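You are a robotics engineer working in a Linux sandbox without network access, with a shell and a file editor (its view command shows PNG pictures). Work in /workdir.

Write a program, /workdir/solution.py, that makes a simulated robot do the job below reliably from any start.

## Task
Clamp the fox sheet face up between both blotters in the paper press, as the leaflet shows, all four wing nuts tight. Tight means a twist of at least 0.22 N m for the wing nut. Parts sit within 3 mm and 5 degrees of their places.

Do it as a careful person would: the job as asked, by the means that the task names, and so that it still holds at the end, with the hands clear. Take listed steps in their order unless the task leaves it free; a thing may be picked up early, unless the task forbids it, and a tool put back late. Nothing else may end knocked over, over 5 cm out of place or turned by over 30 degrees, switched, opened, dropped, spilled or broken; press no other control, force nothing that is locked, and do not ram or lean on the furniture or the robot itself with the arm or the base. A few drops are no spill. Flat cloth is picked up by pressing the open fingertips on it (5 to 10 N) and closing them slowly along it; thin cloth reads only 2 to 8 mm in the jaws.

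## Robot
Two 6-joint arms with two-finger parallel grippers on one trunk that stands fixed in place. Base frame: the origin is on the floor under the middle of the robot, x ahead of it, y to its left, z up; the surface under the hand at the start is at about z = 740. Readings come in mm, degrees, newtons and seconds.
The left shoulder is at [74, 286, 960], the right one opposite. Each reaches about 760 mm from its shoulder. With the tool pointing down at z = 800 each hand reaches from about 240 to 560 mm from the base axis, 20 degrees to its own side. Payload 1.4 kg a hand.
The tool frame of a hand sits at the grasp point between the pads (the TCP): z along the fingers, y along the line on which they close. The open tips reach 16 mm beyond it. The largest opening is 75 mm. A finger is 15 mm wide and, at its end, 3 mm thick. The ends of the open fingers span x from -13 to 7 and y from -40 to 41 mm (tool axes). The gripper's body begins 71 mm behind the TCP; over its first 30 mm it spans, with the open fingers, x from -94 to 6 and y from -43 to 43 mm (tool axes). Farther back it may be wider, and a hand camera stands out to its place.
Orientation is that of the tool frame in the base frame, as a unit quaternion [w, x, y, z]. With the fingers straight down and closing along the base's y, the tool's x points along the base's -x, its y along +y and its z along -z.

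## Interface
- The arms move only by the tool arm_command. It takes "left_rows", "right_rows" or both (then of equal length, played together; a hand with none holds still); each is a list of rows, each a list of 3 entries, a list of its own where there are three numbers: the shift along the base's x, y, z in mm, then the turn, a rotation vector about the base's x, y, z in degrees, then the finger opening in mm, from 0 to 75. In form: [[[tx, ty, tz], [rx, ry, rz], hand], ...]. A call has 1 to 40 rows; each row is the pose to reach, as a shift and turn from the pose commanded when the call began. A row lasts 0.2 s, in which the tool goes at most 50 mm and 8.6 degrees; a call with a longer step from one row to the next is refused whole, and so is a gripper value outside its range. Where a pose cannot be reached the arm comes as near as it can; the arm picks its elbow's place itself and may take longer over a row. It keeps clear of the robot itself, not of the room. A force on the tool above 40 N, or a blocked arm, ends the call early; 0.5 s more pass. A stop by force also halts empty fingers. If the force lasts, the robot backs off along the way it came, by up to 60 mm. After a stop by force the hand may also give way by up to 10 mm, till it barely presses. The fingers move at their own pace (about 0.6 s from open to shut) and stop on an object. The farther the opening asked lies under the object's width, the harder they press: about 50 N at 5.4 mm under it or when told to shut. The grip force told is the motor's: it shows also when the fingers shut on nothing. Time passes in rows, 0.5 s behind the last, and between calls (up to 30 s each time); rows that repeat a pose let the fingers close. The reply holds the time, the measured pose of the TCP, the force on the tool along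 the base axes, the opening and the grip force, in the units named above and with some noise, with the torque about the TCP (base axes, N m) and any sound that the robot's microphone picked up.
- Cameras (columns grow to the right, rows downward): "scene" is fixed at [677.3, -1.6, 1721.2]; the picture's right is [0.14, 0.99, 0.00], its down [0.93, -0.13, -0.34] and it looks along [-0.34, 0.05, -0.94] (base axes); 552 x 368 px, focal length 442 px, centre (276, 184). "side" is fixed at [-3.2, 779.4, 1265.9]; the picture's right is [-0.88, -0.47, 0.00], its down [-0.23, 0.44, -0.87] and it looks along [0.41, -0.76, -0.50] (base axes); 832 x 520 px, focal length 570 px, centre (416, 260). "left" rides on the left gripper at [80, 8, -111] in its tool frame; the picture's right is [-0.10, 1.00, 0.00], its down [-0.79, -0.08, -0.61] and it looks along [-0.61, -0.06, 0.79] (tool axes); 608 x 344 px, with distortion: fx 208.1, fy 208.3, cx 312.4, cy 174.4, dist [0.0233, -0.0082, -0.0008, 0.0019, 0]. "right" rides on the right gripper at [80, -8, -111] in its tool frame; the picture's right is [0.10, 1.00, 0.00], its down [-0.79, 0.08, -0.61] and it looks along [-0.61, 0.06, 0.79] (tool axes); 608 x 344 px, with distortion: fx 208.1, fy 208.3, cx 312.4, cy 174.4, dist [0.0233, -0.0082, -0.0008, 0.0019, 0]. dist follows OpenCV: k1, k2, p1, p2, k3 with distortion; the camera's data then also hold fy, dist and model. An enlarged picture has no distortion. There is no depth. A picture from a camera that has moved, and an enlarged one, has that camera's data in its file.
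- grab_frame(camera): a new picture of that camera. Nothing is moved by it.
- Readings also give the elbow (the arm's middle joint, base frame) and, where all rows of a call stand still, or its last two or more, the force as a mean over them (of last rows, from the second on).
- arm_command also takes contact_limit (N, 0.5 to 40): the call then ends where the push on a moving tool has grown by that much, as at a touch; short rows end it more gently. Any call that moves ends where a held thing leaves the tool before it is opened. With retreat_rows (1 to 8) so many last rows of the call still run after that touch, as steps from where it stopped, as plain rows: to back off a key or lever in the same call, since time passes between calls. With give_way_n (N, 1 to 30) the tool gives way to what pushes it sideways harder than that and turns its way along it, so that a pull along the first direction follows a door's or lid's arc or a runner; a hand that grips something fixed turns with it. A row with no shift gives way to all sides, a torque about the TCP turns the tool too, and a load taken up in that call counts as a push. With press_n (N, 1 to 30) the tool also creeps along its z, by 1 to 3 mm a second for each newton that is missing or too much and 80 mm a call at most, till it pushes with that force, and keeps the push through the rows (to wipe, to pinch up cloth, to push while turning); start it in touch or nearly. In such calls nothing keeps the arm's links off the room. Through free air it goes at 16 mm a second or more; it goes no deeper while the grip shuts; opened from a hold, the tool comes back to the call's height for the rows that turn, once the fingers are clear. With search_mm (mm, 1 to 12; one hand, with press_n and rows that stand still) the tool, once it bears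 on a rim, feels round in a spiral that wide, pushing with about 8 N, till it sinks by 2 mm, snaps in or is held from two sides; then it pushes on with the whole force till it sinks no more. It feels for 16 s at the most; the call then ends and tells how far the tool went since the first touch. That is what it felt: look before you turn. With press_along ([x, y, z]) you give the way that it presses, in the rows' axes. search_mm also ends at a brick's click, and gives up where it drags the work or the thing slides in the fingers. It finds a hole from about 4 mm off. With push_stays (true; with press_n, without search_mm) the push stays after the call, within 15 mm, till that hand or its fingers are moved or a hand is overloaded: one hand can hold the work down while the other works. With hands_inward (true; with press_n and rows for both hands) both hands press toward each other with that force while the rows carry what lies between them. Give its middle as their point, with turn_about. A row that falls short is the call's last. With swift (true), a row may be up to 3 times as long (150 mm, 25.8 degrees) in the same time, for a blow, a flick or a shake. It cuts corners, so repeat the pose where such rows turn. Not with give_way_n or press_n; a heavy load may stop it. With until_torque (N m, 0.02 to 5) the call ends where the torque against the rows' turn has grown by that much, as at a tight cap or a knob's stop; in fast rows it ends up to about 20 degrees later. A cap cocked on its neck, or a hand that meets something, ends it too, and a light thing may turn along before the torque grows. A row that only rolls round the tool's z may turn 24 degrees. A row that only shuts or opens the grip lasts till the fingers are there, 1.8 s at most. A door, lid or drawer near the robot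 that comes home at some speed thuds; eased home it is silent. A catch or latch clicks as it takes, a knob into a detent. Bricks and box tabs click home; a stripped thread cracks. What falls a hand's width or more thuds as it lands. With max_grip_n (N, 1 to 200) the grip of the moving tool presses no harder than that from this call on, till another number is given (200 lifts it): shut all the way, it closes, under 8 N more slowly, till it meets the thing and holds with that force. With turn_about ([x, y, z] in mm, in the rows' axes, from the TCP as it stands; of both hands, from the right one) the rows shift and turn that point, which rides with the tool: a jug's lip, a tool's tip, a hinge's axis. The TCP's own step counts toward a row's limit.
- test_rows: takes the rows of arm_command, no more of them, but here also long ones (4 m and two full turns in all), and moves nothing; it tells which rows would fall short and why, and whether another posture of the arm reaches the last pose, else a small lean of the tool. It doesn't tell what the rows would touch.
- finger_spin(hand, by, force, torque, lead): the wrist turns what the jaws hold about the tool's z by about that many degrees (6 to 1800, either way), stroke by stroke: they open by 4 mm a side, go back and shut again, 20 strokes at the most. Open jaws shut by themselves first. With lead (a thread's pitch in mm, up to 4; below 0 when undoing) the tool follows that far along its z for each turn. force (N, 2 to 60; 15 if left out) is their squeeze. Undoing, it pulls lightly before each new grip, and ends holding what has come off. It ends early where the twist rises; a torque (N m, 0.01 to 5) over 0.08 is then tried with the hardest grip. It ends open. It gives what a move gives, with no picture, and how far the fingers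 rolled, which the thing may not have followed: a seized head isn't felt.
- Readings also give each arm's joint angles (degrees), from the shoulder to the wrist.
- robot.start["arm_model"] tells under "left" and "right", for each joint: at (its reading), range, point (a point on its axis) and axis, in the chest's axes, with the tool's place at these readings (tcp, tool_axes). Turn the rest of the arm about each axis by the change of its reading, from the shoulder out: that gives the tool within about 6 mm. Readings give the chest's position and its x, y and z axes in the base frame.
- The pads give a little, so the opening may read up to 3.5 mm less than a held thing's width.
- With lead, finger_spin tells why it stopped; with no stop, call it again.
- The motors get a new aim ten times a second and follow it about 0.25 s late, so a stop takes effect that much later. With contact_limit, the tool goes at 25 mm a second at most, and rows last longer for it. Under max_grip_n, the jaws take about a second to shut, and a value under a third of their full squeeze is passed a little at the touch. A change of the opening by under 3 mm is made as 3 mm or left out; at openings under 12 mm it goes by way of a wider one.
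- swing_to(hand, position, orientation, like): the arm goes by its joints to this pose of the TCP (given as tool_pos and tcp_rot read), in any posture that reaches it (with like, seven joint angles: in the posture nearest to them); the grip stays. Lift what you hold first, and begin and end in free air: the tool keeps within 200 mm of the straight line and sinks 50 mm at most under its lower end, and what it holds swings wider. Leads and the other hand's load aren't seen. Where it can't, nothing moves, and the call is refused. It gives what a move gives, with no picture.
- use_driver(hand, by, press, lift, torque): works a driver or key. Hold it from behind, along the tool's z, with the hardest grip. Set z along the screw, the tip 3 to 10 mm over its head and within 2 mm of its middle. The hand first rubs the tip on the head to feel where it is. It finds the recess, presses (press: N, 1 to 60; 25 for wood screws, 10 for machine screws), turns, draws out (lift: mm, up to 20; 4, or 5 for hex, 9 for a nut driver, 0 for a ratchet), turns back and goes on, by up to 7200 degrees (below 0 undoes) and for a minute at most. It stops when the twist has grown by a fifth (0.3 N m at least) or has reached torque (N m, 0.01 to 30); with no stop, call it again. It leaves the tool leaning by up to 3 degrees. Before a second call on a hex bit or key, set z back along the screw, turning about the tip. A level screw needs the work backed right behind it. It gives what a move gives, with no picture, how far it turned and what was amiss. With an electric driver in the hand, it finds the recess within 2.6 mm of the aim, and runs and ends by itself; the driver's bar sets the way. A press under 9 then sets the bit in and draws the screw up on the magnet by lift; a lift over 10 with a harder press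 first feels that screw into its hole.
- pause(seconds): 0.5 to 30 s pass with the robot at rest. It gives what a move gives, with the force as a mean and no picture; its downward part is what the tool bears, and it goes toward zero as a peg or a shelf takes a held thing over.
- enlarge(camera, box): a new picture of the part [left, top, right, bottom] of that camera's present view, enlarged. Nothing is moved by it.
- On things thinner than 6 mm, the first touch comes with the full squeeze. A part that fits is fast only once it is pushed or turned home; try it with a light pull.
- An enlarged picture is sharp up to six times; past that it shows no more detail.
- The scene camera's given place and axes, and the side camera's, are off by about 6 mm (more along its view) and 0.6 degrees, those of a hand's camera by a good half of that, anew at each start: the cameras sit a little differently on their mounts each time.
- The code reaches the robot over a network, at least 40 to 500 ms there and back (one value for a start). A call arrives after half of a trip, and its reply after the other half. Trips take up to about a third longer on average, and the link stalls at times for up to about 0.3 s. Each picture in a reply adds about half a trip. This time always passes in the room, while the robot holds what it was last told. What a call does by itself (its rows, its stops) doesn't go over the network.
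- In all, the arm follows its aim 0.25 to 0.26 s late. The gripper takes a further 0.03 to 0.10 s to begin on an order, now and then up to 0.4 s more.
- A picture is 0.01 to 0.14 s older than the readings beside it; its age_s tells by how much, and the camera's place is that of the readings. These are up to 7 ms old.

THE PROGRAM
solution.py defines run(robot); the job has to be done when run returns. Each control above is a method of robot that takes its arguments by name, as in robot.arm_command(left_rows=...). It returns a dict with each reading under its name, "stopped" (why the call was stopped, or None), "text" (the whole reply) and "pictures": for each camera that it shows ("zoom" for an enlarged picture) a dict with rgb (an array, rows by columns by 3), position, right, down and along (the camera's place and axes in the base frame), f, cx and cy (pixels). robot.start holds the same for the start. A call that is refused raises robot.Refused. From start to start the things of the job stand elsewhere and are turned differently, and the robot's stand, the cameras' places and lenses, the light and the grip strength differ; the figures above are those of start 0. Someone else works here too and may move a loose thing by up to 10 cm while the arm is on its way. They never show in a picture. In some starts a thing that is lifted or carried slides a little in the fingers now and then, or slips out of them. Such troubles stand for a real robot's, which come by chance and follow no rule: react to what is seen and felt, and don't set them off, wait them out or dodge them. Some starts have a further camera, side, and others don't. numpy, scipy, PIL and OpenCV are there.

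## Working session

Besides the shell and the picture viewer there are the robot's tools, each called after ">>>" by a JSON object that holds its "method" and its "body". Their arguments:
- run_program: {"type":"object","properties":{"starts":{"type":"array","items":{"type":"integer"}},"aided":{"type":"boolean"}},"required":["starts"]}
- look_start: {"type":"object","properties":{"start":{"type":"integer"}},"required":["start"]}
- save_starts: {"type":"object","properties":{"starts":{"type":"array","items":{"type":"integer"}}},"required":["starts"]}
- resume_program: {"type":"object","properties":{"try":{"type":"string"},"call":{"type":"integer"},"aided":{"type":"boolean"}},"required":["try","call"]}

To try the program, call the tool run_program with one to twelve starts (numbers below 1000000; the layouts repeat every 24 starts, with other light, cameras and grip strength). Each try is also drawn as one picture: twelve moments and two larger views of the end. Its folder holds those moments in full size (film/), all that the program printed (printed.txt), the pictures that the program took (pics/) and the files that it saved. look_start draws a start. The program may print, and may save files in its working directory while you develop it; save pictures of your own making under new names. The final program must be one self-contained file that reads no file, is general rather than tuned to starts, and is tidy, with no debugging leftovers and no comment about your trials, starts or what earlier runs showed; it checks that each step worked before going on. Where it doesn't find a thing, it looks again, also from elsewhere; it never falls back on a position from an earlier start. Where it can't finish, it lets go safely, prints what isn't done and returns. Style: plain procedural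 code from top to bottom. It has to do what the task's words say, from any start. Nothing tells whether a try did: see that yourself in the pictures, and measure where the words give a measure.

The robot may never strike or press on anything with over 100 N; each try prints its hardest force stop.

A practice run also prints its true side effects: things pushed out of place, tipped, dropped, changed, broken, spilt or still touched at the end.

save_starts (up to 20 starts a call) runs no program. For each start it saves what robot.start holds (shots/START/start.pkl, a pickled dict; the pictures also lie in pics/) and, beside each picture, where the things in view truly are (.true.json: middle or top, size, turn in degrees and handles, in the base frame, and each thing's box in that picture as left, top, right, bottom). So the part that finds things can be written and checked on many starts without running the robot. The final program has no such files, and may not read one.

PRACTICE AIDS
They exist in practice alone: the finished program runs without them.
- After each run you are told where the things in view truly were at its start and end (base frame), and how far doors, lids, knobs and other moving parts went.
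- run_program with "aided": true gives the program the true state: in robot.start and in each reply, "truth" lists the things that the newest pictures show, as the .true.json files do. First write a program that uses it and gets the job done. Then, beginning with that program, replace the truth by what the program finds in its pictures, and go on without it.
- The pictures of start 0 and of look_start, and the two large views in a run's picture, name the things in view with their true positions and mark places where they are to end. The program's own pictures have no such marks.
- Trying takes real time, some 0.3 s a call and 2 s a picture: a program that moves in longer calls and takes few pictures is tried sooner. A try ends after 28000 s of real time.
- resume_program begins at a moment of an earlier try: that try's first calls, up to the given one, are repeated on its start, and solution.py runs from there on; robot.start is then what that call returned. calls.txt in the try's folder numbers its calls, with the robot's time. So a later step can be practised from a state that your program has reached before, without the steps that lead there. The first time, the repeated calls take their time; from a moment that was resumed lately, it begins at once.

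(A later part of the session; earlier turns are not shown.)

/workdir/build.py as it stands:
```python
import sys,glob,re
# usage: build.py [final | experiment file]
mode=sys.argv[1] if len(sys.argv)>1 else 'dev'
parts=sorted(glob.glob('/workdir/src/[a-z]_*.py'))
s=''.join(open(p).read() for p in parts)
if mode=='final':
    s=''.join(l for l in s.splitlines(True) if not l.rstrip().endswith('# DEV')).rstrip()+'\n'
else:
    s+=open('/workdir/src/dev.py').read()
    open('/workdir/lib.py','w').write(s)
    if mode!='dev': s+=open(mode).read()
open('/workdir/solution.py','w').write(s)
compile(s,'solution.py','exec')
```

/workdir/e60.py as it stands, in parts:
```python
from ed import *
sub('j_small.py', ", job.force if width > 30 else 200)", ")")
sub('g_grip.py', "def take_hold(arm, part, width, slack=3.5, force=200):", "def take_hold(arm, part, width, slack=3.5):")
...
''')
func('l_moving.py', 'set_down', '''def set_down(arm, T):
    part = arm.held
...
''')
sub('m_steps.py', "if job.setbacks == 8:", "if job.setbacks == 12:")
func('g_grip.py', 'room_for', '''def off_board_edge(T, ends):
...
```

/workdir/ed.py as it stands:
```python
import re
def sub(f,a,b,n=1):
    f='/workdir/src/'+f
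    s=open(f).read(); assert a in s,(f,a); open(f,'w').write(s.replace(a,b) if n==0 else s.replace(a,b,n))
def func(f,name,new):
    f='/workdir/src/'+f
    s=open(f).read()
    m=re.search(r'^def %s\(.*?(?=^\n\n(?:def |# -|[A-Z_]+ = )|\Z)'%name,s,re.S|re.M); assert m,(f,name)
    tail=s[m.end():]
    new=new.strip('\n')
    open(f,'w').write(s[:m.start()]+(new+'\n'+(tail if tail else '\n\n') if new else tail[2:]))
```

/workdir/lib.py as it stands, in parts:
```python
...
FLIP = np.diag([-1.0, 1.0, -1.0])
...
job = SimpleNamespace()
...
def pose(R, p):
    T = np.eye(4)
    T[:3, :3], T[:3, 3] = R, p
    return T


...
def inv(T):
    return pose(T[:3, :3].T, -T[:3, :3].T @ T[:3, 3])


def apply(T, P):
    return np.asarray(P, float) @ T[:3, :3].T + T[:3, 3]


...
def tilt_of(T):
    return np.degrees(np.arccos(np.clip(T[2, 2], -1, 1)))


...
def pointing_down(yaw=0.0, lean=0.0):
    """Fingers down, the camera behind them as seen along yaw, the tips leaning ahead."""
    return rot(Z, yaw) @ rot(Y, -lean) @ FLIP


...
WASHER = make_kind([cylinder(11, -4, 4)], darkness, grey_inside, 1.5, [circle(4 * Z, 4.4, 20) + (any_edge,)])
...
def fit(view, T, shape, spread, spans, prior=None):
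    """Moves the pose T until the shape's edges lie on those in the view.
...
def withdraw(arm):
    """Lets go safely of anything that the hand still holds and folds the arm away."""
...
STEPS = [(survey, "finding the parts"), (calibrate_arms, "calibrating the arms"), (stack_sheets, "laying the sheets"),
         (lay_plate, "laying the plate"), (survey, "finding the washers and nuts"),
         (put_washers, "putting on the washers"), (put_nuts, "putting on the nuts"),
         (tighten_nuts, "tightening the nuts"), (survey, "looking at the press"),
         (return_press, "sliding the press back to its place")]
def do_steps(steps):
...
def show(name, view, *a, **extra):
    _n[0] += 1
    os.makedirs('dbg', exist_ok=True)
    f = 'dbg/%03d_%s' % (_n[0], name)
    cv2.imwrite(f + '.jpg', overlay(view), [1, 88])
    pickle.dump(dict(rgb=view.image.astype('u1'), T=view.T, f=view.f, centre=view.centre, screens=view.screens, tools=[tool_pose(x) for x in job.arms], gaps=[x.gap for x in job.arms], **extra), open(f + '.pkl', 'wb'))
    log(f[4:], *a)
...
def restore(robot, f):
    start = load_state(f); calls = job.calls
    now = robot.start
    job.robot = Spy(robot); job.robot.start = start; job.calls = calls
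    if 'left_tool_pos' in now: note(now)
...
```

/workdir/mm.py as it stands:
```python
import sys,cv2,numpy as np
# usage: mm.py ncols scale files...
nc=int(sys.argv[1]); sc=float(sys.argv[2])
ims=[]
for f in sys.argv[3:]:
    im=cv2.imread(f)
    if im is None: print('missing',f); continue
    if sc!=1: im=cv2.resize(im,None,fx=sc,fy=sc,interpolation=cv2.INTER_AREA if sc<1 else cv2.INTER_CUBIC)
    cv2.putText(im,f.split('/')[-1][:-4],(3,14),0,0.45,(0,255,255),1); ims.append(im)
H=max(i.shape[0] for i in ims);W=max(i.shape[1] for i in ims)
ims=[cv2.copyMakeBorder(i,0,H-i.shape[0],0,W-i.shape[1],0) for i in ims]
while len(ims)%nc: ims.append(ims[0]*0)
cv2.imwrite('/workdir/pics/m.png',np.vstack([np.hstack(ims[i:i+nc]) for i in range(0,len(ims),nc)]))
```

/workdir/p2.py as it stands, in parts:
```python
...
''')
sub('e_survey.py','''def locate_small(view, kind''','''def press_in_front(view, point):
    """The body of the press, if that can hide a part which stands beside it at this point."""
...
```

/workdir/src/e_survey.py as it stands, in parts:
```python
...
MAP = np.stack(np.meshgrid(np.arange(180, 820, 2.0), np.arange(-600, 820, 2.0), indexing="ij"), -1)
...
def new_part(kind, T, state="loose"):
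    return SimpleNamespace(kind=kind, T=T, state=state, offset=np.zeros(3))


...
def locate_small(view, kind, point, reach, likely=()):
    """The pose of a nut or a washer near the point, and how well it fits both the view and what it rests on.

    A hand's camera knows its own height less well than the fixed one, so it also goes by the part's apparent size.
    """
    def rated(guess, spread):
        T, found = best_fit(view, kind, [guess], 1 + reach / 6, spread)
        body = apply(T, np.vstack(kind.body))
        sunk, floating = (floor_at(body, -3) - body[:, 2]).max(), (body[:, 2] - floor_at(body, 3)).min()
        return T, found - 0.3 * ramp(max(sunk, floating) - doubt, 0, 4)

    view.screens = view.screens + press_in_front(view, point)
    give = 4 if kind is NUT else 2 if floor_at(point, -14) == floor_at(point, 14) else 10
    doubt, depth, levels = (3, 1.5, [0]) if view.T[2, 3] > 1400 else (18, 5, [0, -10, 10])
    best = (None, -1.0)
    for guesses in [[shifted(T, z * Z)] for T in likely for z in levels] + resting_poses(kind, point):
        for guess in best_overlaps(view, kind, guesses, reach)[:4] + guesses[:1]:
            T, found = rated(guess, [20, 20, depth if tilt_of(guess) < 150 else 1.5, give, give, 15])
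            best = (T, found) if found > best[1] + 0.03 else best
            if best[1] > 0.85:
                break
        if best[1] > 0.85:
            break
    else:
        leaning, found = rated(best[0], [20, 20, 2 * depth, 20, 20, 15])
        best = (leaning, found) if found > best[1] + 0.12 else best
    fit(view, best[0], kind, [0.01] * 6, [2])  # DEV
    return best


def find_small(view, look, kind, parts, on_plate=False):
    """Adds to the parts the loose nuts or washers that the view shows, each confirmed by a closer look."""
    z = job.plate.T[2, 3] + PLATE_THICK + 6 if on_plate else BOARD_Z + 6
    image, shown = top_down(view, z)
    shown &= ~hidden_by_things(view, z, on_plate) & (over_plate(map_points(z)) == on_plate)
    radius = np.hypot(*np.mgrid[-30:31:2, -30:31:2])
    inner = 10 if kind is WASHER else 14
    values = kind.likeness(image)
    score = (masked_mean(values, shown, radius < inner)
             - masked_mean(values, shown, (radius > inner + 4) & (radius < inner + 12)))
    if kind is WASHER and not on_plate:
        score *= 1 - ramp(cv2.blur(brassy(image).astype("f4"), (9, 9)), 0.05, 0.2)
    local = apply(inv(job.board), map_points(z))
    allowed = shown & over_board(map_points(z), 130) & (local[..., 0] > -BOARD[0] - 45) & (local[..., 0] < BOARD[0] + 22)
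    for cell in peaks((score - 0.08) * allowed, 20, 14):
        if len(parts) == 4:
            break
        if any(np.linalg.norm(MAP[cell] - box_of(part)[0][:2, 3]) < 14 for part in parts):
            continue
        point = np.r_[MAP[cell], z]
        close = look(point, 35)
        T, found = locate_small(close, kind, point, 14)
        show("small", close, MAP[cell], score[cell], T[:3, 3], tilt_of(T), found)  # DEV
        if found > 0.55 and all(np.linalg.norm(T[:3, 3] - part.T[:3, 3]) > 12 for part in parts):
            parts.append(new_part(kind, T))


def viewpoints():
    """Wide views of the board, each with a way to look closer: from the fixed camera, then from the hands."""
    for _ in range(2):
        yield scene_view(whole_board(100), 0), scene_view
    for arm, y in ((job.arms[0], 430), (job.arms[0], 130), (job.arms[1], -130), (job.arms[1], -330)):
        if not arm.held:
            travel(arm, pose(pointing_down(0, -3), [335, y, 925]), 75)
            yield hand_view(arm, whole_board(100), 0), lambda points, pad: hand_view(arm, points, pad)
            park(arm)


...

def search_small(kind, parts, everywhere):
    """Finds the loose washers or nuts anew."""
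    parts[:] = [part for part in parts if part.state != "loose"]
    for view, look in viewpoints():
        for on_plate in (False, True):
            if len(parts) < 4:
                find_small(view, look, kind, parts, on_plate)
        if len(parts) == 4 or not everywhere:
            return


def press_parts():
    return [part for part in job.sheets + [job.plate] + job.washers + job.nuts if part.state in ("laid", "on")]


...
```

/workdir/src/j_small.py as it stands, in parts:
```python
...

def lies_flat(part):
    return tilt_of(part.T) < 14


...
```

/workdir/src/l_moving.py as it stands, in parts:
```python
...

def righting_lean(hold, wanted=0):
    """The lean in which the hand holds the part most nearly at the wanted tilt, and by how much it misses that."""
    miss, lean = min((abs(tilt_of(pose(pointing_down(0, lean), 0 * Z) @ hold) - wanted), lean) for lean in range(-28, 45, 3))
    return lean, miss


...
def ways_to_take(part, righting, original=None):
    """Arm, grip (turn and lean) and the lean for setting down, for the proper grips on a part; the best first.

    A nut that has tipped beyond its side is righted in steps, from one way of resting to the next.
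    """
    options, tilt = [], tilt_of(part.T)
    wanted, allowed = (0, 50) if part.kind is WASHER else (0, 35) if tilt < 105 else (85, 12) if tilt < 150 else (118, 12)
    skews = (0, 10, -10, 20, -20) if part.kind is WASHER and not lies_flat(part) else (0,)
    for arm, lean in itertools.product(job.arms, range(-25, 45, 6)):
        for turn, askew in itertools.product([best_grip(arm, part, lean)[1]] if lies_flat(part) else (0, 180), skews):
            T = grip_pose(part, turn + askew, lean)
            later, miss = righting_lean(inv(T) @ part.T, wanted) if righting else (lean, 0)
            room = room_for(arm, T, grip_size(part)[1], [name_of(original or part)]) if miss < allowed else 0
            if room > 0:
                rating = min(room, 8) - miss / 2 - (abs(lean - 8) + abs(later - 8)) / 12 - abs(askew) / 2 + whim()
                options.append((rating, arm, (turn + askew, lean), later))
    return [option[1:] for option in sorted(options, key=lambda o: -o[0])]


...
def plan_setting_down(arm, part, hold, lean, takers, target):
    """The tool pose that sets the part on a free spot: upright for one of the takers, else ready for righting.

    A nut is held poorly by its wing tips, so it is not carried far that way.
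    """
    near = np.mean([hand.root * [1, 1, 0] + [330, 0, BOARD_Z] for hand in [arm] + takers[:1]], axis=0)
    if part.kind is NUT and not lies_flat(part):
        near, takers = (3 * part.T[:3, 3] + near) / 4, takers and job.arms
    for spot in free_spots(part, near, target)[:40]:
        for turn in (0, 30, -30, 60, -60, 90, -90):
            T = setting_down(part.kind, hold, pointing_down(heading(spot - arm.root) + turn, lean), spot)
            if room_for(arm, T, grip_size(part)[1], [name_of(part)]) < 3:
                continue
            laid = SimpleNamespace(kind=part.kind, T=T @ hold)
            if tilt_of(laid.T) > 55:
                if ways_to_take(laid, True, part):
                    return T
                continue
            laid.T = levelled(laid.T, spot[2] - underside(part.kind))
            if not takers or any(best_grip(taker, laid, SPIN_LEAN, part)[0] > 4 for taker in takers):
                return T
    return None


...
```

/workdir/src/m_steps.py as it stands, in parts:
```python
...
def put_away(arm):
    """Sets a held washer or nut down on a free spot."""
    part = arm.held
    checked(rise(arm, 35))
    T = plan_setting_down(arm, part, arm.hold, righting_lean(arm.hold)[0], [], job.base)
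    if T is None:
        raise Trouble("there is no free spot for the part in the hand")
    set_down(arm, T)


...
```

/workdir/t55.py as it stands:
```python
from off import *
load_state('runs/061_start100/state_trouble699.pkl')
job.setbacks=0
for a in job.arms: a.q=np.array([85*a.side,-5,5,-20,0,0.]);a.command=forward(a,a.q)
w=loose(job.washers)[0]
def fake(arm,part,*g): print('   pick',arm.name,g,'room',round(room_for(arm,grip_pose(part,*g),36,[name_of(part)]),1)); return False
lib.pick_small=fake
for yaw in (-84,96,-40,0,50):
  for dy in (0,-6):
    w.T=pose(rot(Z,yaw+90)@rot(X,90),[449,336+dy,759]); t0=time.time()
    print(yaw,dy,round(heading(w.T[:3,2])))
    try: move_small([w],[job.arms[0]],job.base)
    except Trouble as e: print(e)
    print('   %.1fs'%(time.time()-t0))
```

```bash
cd /workdir && cat > /tmp/e6.py <<'EOF'
import sys; sys.path.insert(0,'/workdir')
from ed import *
sub('j_small.py','''def lies_flat(part):
''','''def tipped(kind, T):
    """How far a part is tipped from the way it goes on a stud; a washer may go either way up."""
    return min(tilt_of(T), 180 - tilt_of(T)) if kind is WASHER else tilt_of(T)


def lies_flat(part):
''')
func('l_moving.py','righting_lean','''
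def righting_lean(kind, hold, wanted=0):
    """The lean in which the hand holds the part most nearly at the wanted tilt, and by how much it misses that."""
    misses = {lean: abs(tipped(kind, pose(pointing_down(0, lean), 0 * Z) @ hold) - wanted) for lean in range(-28, 45, 3)}
    return min(misses.items(), key=lambda item: item[1])
''')
sub('l_moving.py','righting_lean(inv(T) @ part.T, wanted)','righting_lean(part.kind, inv(T) @ part.T, wanted)')
sub('l_moving.py','if tilt_of(laid.T) > 55:','if tipped(part.kind, laid.T) > 55:')
sub('m_steps.py','righting_lean(arm.hold)','righting_lean(part.kind, arm.hold)')
sub('e_survey.py','''    fit(view, best[0], kind, [0.01] * 6, [2])  # DEV
    return best
''','''    fit(view, best[0], kind, [0.01] * 6, [2])  # DEV
    return (best[0] @ pose(FLIP, 0 * Z), best[1]) if kind is WASHER and tilt_of(best[0]) > 110 else best
''')
EOF
python3 /tmp/e6.py && python3 build.py && python3 t55.py | grep -v "^   [0-9]" | paste - - - | cut -c1-170; ls exp*.py | tail -3; cat $(ls -t exp*.py | head -1)
```

```text
-84 0 -84	MOVE left [449. 336. 759.] 90.0 (180, -25) 44 [381.94 381.54 764.4 ]	   pick left (180, -25) room 15.1
-84 -6 -84	MOVE left [449. 330. 759.] 90.0 (180, -7) 44 [383.39 381.91 767.01]	   pick left (180, -7) room 0.0
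96 0 96	MOVE left [449. 336. 759.] 90.0 (0, -25) 44 [381.94 381.54 764.4 ]	   pick left (0, -25) room 15.1
96 -6 96	MOVE left [449. 330. 759.] 90.0 (0, -7) 44 [383.39 381.91 767.01]	   pick left (0, -7) room 0.0
-40 0 -40	MOVE left [449. 336. 759.] 90.0 (135, -2, 0) -2 [392.59 384.24 771.18]	   pick left (135, -2, 0) room 5.1
-40 -6 -40	MOVE left [449. 330. 759.] 90.0 (120, -13, -5) -13 [399.11 385.89 771.8 ]	   pick left (120, -13, -5) room 7.1
0 0 0	MOVE left [449. 336. 759.] 90.0 (90, -2, 0) -2 [392.59 384.24 771.18]	   pick left (90, -2, 0) room 6.8
0 -6 0	MOVE left [449. 330. 759.] 90.0 (90, -13, 0) -13 [394.26 384.66 771.8 ]	   pick left (90, -13, 0) room 4.9
50 0 50	MOVE left [449. 336. 759.] 90.0 (20, -25) 44 [381.94 381.54 765.29]	   pick left (20, -25) room 1.3
50 -6 50	MOVE left [449. 330. 759.] 90.0 (30, -13, -5) -13 [399.11 385.89 771.8 ]	   pick left (30, -13, -5) room 7.1
exp7.py
exp8.py
exp9.py
def run(robot):
    start_job(robot); do_steps(STEPS[:2])
    for i in range(9):
        job.force = (200, 20, 9)[i % 3]
        try:
            for arm in job.arms: make_safe(arm)
            survey()
            nuts = [n for n in job.nuts if 70 < tilt_of(n.T) < 105]
            nuts = nuts[i % 2:] + nuts[:i % 2]
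            done = False
            for part in nuts:
                ways = ways_to_take(part, True)
                for arm, grip, later in ways[(i // 3) % 2:12]:
                    T = plan_setting_down(arm, part, inv(grip_pose(part, *grip)) @ part.T, later, [], job.base)
                    if T is not None:
                        done = True
                        log("MOVE", arm.name, part.T[:3, 3], tilt_of(part.T), grip, later, T[:3, 3], 'F', job.force)
                        if pick_small(arm, part, *grip):
                            back = shifted(tool_pose(arm), -35 * Z); gaps = [arm.gap]
                            travel(arm, shifted(T, 35 * Z)); gaps.append(arm.gap)
                            checked(send(arm, [arm.command] * 15)); gaps.append(arm.gap)
                            shot('held', arm, apply(tool_pose(arm) @ arm.hold, np.vstack(NUT.body)), 15)
                            tr('wing nut', tool_pose(arm)[:3, 3])
                            log('HELD', job.force, gaps, tilt_of(tool_pose(arm) @ arm.hold))
                            set_down(arm, back)
                        break
                if done: break
            if not done: log('NONE'); break
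        except Trouble as e:
            log('TROUBLE', job.force, repr(e))
```

```bash
cd /workdir && ls runs/061_start100/state_trouble* | head -3; cat > exp20.py <<'EOF'
def run(robot):
    restore(robot, '/workdir/runs/061_start100/state_trouble568.pkl'); job.troubled = True
    do_steps(STEPS[5:6])
    for arm in job.arms: withdraw(arm)
EOF
python3 build.py exp20.py
```

```text
runs/061_start100/state_trouble1084.pkl
runs/061_start100/state_trouble1138.pkl
runs/061_start100/state_trouble1268.pkl
```

>>> {"method": "resume_program", "body": {"try": "061_start100", "call": 568}}

```text
start 100: the program ran to its end; ended at 888 s after 253 calls; force stops 0; side effects: none; picture: runs/062_start100/film.png
truly, at the start (base frame, mm): press base middle [508.0, 150.0, 776.0], turned -90.0 degrees; blotter middle [533.0, -108.0, 815.0], turned 90.0 degrees; fox sheet middle [533.0, -61.0, 805.0], turned -90.0 degrees; blotter middle [533.0, -158.0, 815.0], turned 90.0 degrees; press plate middle [533.0, 407.0, 767.0], turned 83.0 degrees; spacer washer middle [339.0, 289.0, 752.0], turned -62.0 degrees; spacer washer middle [377.0, 518.0, 752.0], turned 159.0 degrees; spacer washer middle [324.0, 164.0, 750.0], turned -43.0 degrees; spacer washer middle [608.0, 272.0, 752.0], turned 99.0 degrees; wing nut middle [376.0, -10.0, 758.0], turned 160.0 degrees; wing nut middle [376.0, -72.0, 758.0], turned 175.0 degrees; wing nut middle [376.0, -134.0, 758.0], turned -170.0 degrees; wing nut middle [376.0, -196.0, 758.0], turned -155.0 degrees; press drawing board middle [488.0, 150.0, 744.0], turned -90.0 degrees; sheet holder middle [533.0, -110.0, 762.0], turned -90.0 degrees
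truly, at the end (base frame, mm): press base middle [409.0, 225.0, 775.0], turned -89.0 degrees; blotter middle [409.0, 225.0, 770.0], turned -92.0 degrees; fox sheet middle [410.0, 224.0, 771.0], turned -90.0 degrees; blotter middle [409.0, 224.0, 773.0], turned -90.0 degrees; press plate middle [409.0, 225.0, 793.0], turned 90.0 degrees; spacer washer middle [311.0, 149.0, 789.0], turned -87.0 degrees; spacer washer middle [310.0, 299.0, 789.0], turned 100.0 degrees; spacer washer middle [506.0, 301.0, 791.0], turned 16.0 degrees; spacer washer middle [413.0, 336.0, 752.0], turned 130.0 degrees; wing nut middle [376.0, -10.0, 758.0], turned 160.0 degrees; wing nut middle [376.0, -72.0, 758.0], turned 175.0 degrees; wing nut middle [376.0, -134.0, 758.0], turned -170.0 degrees; wing nut middle [376.0, -196.0, 758.0], turned -155.0 degrees
Not done: putting on the washers (no hand can move a loose part to a better place).
```

```bash
cd /workdir && grep -vE "census|seated|_plate|regain|snapshot" runs/062_start100/log.txt | cut -c1-150 | head -50
```

```text
[706 #586] 007_small [450. 332.] 1.11 [449.01 335.76 758.81] 88.47 1.00
[706 #588] 008_small [374. -12.] 0.50 [371.62 -10.28 747.88] 4.89 0.97
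[706 #589] 009_small [ 372. -198.] 0.50 [ 370.98 -195.24  747.79] 0.39 0.96
[706 #590] 010_small [ 372. -136.] 0.48 [ 371.03 -133.35  747.79] 0.49 0.99
[706 #591] 011_small [372. -74.] 0.46 [370.95 -71.57 747.76] 0.45 0.97
[706 #591] MOVE left [449.01 335.76 758.81] 88.47 (0, 41) -28 [394.37 392.51 765.95]
[717 #594] 012_look [  0.74   0.91   0.18   0.09   1.04 179.78] 0.71
[717 #594] MOVE left [449.75 336.67 759.06] 89.13 (0, -25) 44 [381.96 381.55 764.4 ]
[725 #597] 013_look [-0.78  1.41 -2.02 -1.07 -0.22  0.1 ] 0.82
[728 #601] 014_look [ 0.57 -0.08  1.07 -1.18  0.06  0.03] 0.84
[731 #603] bear -4.10 [-0.9 -0.5  2.3]
[731 #603] down [ 0.64  0.21 -4.1  -0.03 -0.17 -0.05] [-0.9 -0.5  2.3]
[732 #604] gap 19.40 22
[738 #608]    >> arm_command stopped in row 12 (left hand): the held thing left the tool; the commanded pose is now the measured one
[738 #608] TROUBLE put_washers Slip('the arm was stopped: stopped in row 12 (left hand): the held thing left the tool; the commanded pose is now the m
[751 #626] 021_small [316. 126.] 0.71 [311.78 125.45 758.98] 91.43 0.61
[751 #628] 022_small [ 372. -198.] 0.50 [ 370.98 -195.24  747.8 ] 0.38 0.97
[751 #629] 023_small [372. -12.] 0.50 [371.6  -10.25 747.93] 4.72 0.96
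[751 #630] 024_small [ 372. -136.] 0.48 [ 371.03 -133.34  747.81] 0.43 0.99
[751 #631] 025_small [372. -74.] 0.46 [370.94 -71.56 747.77] 0.46 0.96
[751 #631] TROUBLE put_washers Trouble('no hand can move a loose part to a better place')
[766 #645] 032_small [316. 126.] 0.72 [311.69 125.5  758.99] 91.83 0.61
[766 #647] 033_small [374. -12.] 0.50 [371.63 -10.29 747.87] 4.86 0.96
[766 #648] 034_small [ 372. -198.] 0.49 [ 370.97 -195.21  747.79] 0.40 0.97
[766 #649] 035_small [ 372. -136.] 0.48 [ 371.02 -133.34  747.8 ] 0.39 0.99
[766 #650] 036_small [372. -74.] 0.46 [370.94 -71.58 747.77] 0.51 0.96
[766 #650] TROUBLE put_washers Trouble('no hand can move a loose part to a better place')
[780 #664] 043_small [316. 126.] 0.72 [311.77 125.46 759.01] 91.81 0.59
[780 #666] 044_small [372. -12.] 0.50 [371.6  -10.25 747.93] 4.73 0.95
[780 #667] 045_small [ 372. -198.] 0.50 [ 370.97 -195.24  747.79] 0.42 0.96
[780 #668] 046_small [ 372. -136.] 0.48 [ 371.03 -133.35  747.81] 0.46 0.98
[780 #669] 047_small [372. -74.] 0.46 [370.94 -71.59 747.74] 0.53 0.96
[780 #669] TROUBLE put_washers Trouble('no hand can move a loose part to a better place')
[793 #683] 054_small [316. 126.] 0.72 [312.04 125.58 750.99] 90.94 0.59
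[793 #685] 055_small [372. -12.] 0.50 [371.59 -10.23 747.92] 4.64 0.95
[793 #686] 056_small [ 372. -198.] 0.50 [ 370.98 -195.25  747.77] 0.41 0.96
[793 #687] 057_small [ 372. -136.] 0.48 [ 371.01 -133.35  747.81] 0.41 0.98
[793 #688] 058_small [372. -74.] 0.46 [370.94 -71.55 747.74] 0.40 0.98
[793 #688] TROUBLE put_washers Trouble('no hand can move a loose part to a better place')
[807 #702] 065_small [316. 126.] 0.70 [312.05 125.6  751.  ] 90.92 0.59
[807 #704] 066_small [ 372. -198.] 0.50 [ 370.97 -195.24  747.8 ] 0.38 0.96
[807 #705] 067_small [372. -12.] 0.49 [371.6  -10.25 747.93] 4.71 0.96
[807 #706] 068_small [ 372. -136.] 0.48 [ 371.02 -133.36  747.8 ] 0.43 0.98
[807 #707] 069_small [372. -74.] 0.46 [370.93 -71.58 747.73] 0.51 0.96
[807 #707] TROUBLE put_washers Trouble('no hand can move a loose part to a better place')
[819 #721] 076_small [316. 126.] 0.70 [311.71 125.38 759.03] 90.97 0.59
[819 #723] 077_small [374. -12.] 0.50 [371.63 -10.29 747.89] 4.89 0.97
[819 #724] 078_small [ 372. -198.] 0.49 [ 370.97 -195.24  747.78] 0.34 0.96
[819 #725] 079_small [ 372. -136.] 0.47 [ 371.04 -133.35  747.81] 0.47 0.99
[819 #726] 080_small [372. -72.] 0.46 [370.87 -71.62 747.67] 0.86 0.96
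```

```bash
cd /workdir && grep -h "_small" runs/06[01]_*/log.txt | grep -v start100 | awk '{t=$(NF-1); f=$NF; k=(t<14?"flat":t<55?"lean":"side"); b=int(f*10); h[k" "b]++} END{for(k in h) print k,h[k]}' | sort | tr '\n' ';'; echo; python3 mm.py 3 0.8 runs/062_start100/dbg/021_small.jpg $(grep -H "_small" runs/06[01]_*/log.txt | grep -v start100 | awk '$NF>0.55 && $NF<0.68' | shuf -n 8 --random-source=lib.py | sed -E 's/log.txt:.*\] ([0-9]+_small).*/dbg\/\1.jpg/')
```

```text
flat -1 82;flat -2 10;flat 0 431;flat 1 254;flat 10 56;flat 2 233;flat 3 30;flat 4 43;flat 5 15;flat 6 3;flat 7 4;flat 8 115;flat 9 382;lean 0 1;lean 10 14;lean 2 3;lean 3 2;lean 4 3;lean 5 1;lean 6 9;lean 7 4;lean 8 29;lean 9 37;side 10 13;side 2 6;side 3 5;side 8 26;side 9 114;
```

View /workdir/pics/m.png

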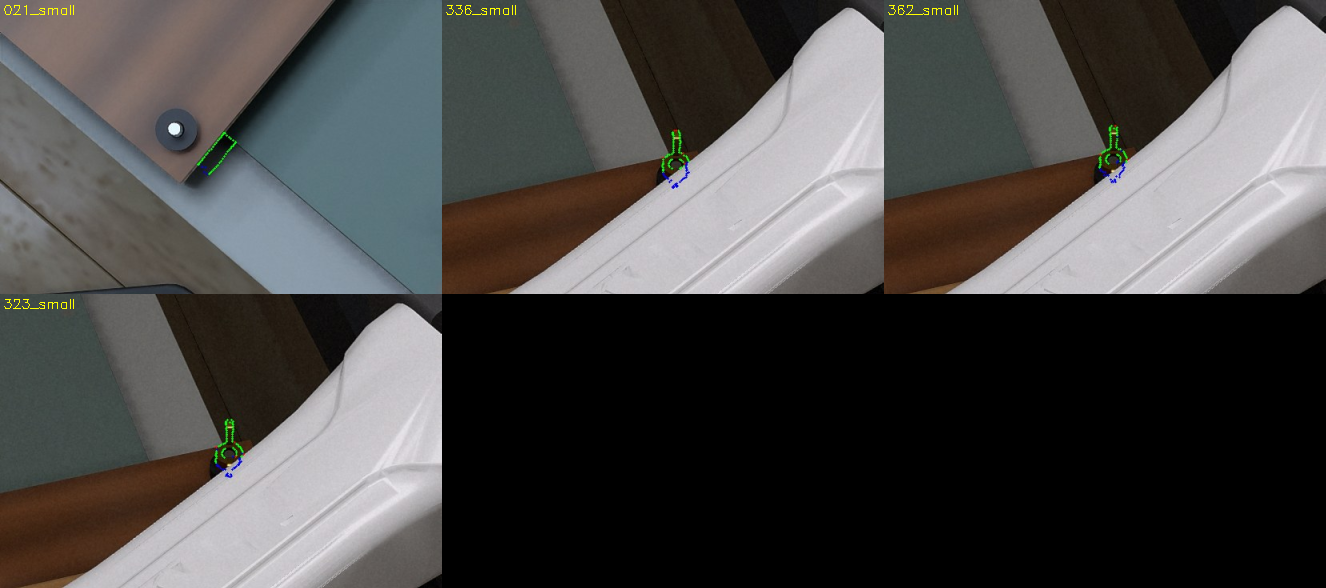

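```bash
cd /workdir && cat > /tmp/e7.py <<'EOF'
import sys; sys.path.insert(0,'/workdir')
from ed import *
sub('e_survey.py','''def find_small(view, look, kind, parts, on_plate=False):
    """Adds to the parts the loose nuts or washers that the view shows, each confirmed by a closer look."""
''','''def plainly_seen(sightings):
    return [T for T, found in sightings if found > 0.7]


def find_small(view, look, kind, sightings, on_plate):
    """Adds to the sightings (pose, fit) the nuts or washers that the view shows, each rated by a closer look."""
''')
s=open('/workdir/src/e_survey.py').read()
a=s.index('        if len(parts) == 4:\n            break\n        if any(np.linalg.norm(MAP[cell]'); b=s.index('\n\ndef viewpoints')
s=s[:a]+'''        known = plainly_seen(sightings)
        if len(known) >= 4 or any(np.linalg.norm(MAP[cell] - apply(T, kind.middle)[:2]) < 14 for T in known):
            continue
        point = np.r_[MAP[cell], z]
        close = look(point, 35)
        T, found = locate_small(close, kind, point, 14)
        show("small", close, MAP[cell], score[cell], T[:3, 3], tilt_of(T), found)  # DEV
        same = [np.linalg.norm((T - other)[:3, 3]) < 12 for other, _ in sightings]
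        if found > max([0.55] + [rival[1] for rival in itertools.compress(sightings, same)]):
            sightings[:] = [sighting for sighting, replaced in zip(sightings, same) if not replaced] + [(T, found)]
'''+s[b:]
open('/workdir/src/e_survey.py','w').write(s)
func('e_survey.py','search_small','''
def search_small(kind, parts, everywhere):
    """Finds the loose washers or nuts anew; where more are sighted than there can be, the plainest count."""
    parts[:] = [part for part in parts if part.state != "loose"]
    sightings = [(part.T, np.inf) for part in parts]
    for view, look in viewpoints():
        for on_plate in (False, True):
            if len(plainly_seen(sightings)) < 4:
                find_small(view, look, kind, sightings, on_plate)
        if len(plainly_seen(sightings)) >= 4 or not everywhere:
            break
    sightings.sort(key=lambda sighting: -sighting[1])
    parts += [new_part(kind, T) for T, _ in sightings[len(parts):4]]
''')
EOF
python3 /tmp/e7.py && grep -n "find_small" src/*.py t*.py | cut -c1-120 | head; ls runs/062_start100/state*|head -3; cat > exp20.py <<'EOF'
def run(robot):
    restore(robot, '/workdir/runs/061_start100/state_trouble568.pkl'); job.troubled = True
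    do_steps(STEPS[5:6])
    for arm in job.arms: withdraw(arm)
EOF
python3 build.py exp20.py
```

```text
src/e_survey.py:262:def find_small(view, look, kind, sightings, on_plate):
src/e_survey.py:318:                find_small(view, look, kind, sightings, on_plate)
runs/062_start100/state_trouble608.pkl
runs/062_start100/state_trouble631.pkl
runs/062_start100/state_trouble650.pkl
```

>>> {"method": "resume_program", "body": {"try": "061_start100", "call": 568}}

```text
start 100: the program ran to its end; ended at 767 s after 79 calls; force stops 0; side effects: none; picture: runs/063_start100/film.png
truly, at the start (base frame, mm): press base middle [508.0, 150.0, 776.0], turned -90.0 degrees; blotter middle [533.0, -108.0, 815.0], turned 90.0 degrees; fox sheet middle [533.0, -61.0, 805.0], turned -90.0 degrees; blotter middle [533.0, -158.0, 815.0], turned 90.0 degrees; press plate middle [533.0, 407.0, 767.0], turned 83.0 degrees; spacer washer middle [339.0, 289.0, 752.0], turned -62.0 degrees; spacer washer middle [377.0, 518.0, 752.0], turned 159.0 degrees; spacer washer middle [324.0, 164.0, 750.0], turned -43.0 degrees; spacer washer middle [608.0, 272.0, 752.0], turned 99.0 degrees; wing nut middle [376.0, -10.0, 758.0], turned 160.0 degrees; wing nut middle [376.0, -72.0, 758.0], turned 175.0 degrees; wing nut middle [376.0, -134.0, 758.0], turned -170.0 degrees; wing nut middle [376.0, -196.0, 758.0], turned -155.0 degrees; press drawing board middle [488.0, 150.0, 744.0], turned -90.0 degrees; sheet holder middle [533.0, -110.0, 762.0], turned -90.0 degrees
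truly, at the end (base frame, mm): press base middle [408.0, 225.0, 775.0], turned -89.0 degrees; press plate middle [408.0, 225.0, 793.0], turned 90.0 degrees; spacer washer middle [311.0, 149.0, 789.0], turned -87.0 degrees; spacer washer middle [310.0, 299.0, 789.0], turned 100.0 degrees; spacer washer middle [506.0, 301.0, 791.0], turned 16.0 degrees; spacer washer middle [507.0, 152.0, 791.0], turned 120.0 degrees; wing nut middle [376.0, -10.0, 758.0], turned 160.0 degrees; wing nut middle [376.0, -72.0, 758.0], turned 175.0 degrees; wing nut middle [376.0, -134.0, 758.0], turned -170.0 degrees; wing nut middle [376.0, -196.0, 758.0], turned -155.0 degrees
```

```bash
cd /workdir && wc -l src/*.py && cat build.py && ls runs | tail -5
```

```text
   128 src/a_geom.py
   404 src/b_arm.py
   170 src/c_vis.py
   209 src/d_shapes.py
   107 src/dev.py
   369 src/e_survey.py
    76 src/f_cal.py
   115 src/g_grip.py
   441 src/h_sheets.py
   179 src/i_plate.py
   241 src/j_small.py
   186 src/k_nuts.py
   264 src/l_moving.py
   267 src/m_steps.py
  3156 total
import sys,glob,re
# usage: build.py [final | experiment file]
mode=sys.argv[1] if len(sys.argv)>1 else 'dev'
parts=sorted(glob.glob('/workdir/src/[a-z]_*.py'))
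s=''.join(open(p).read() for p in parts)
if mode=='final':
    s=''.join(l for l in s.splitlines(True) if not l.rstrip().endswith('# DEV')).rstrip()+'\n'
else:
    s+=open('/workdir/src/dev.py').read()
    open('/workdir/lib.py','w').write(s)
    if mode!='dev': s+=open(mode).read()
open('/workdir/solution.py','w').write(s)
compile(s,'solution.py','exec')
061_start97
061_start98
061_start99
062_start100
063_start100
```

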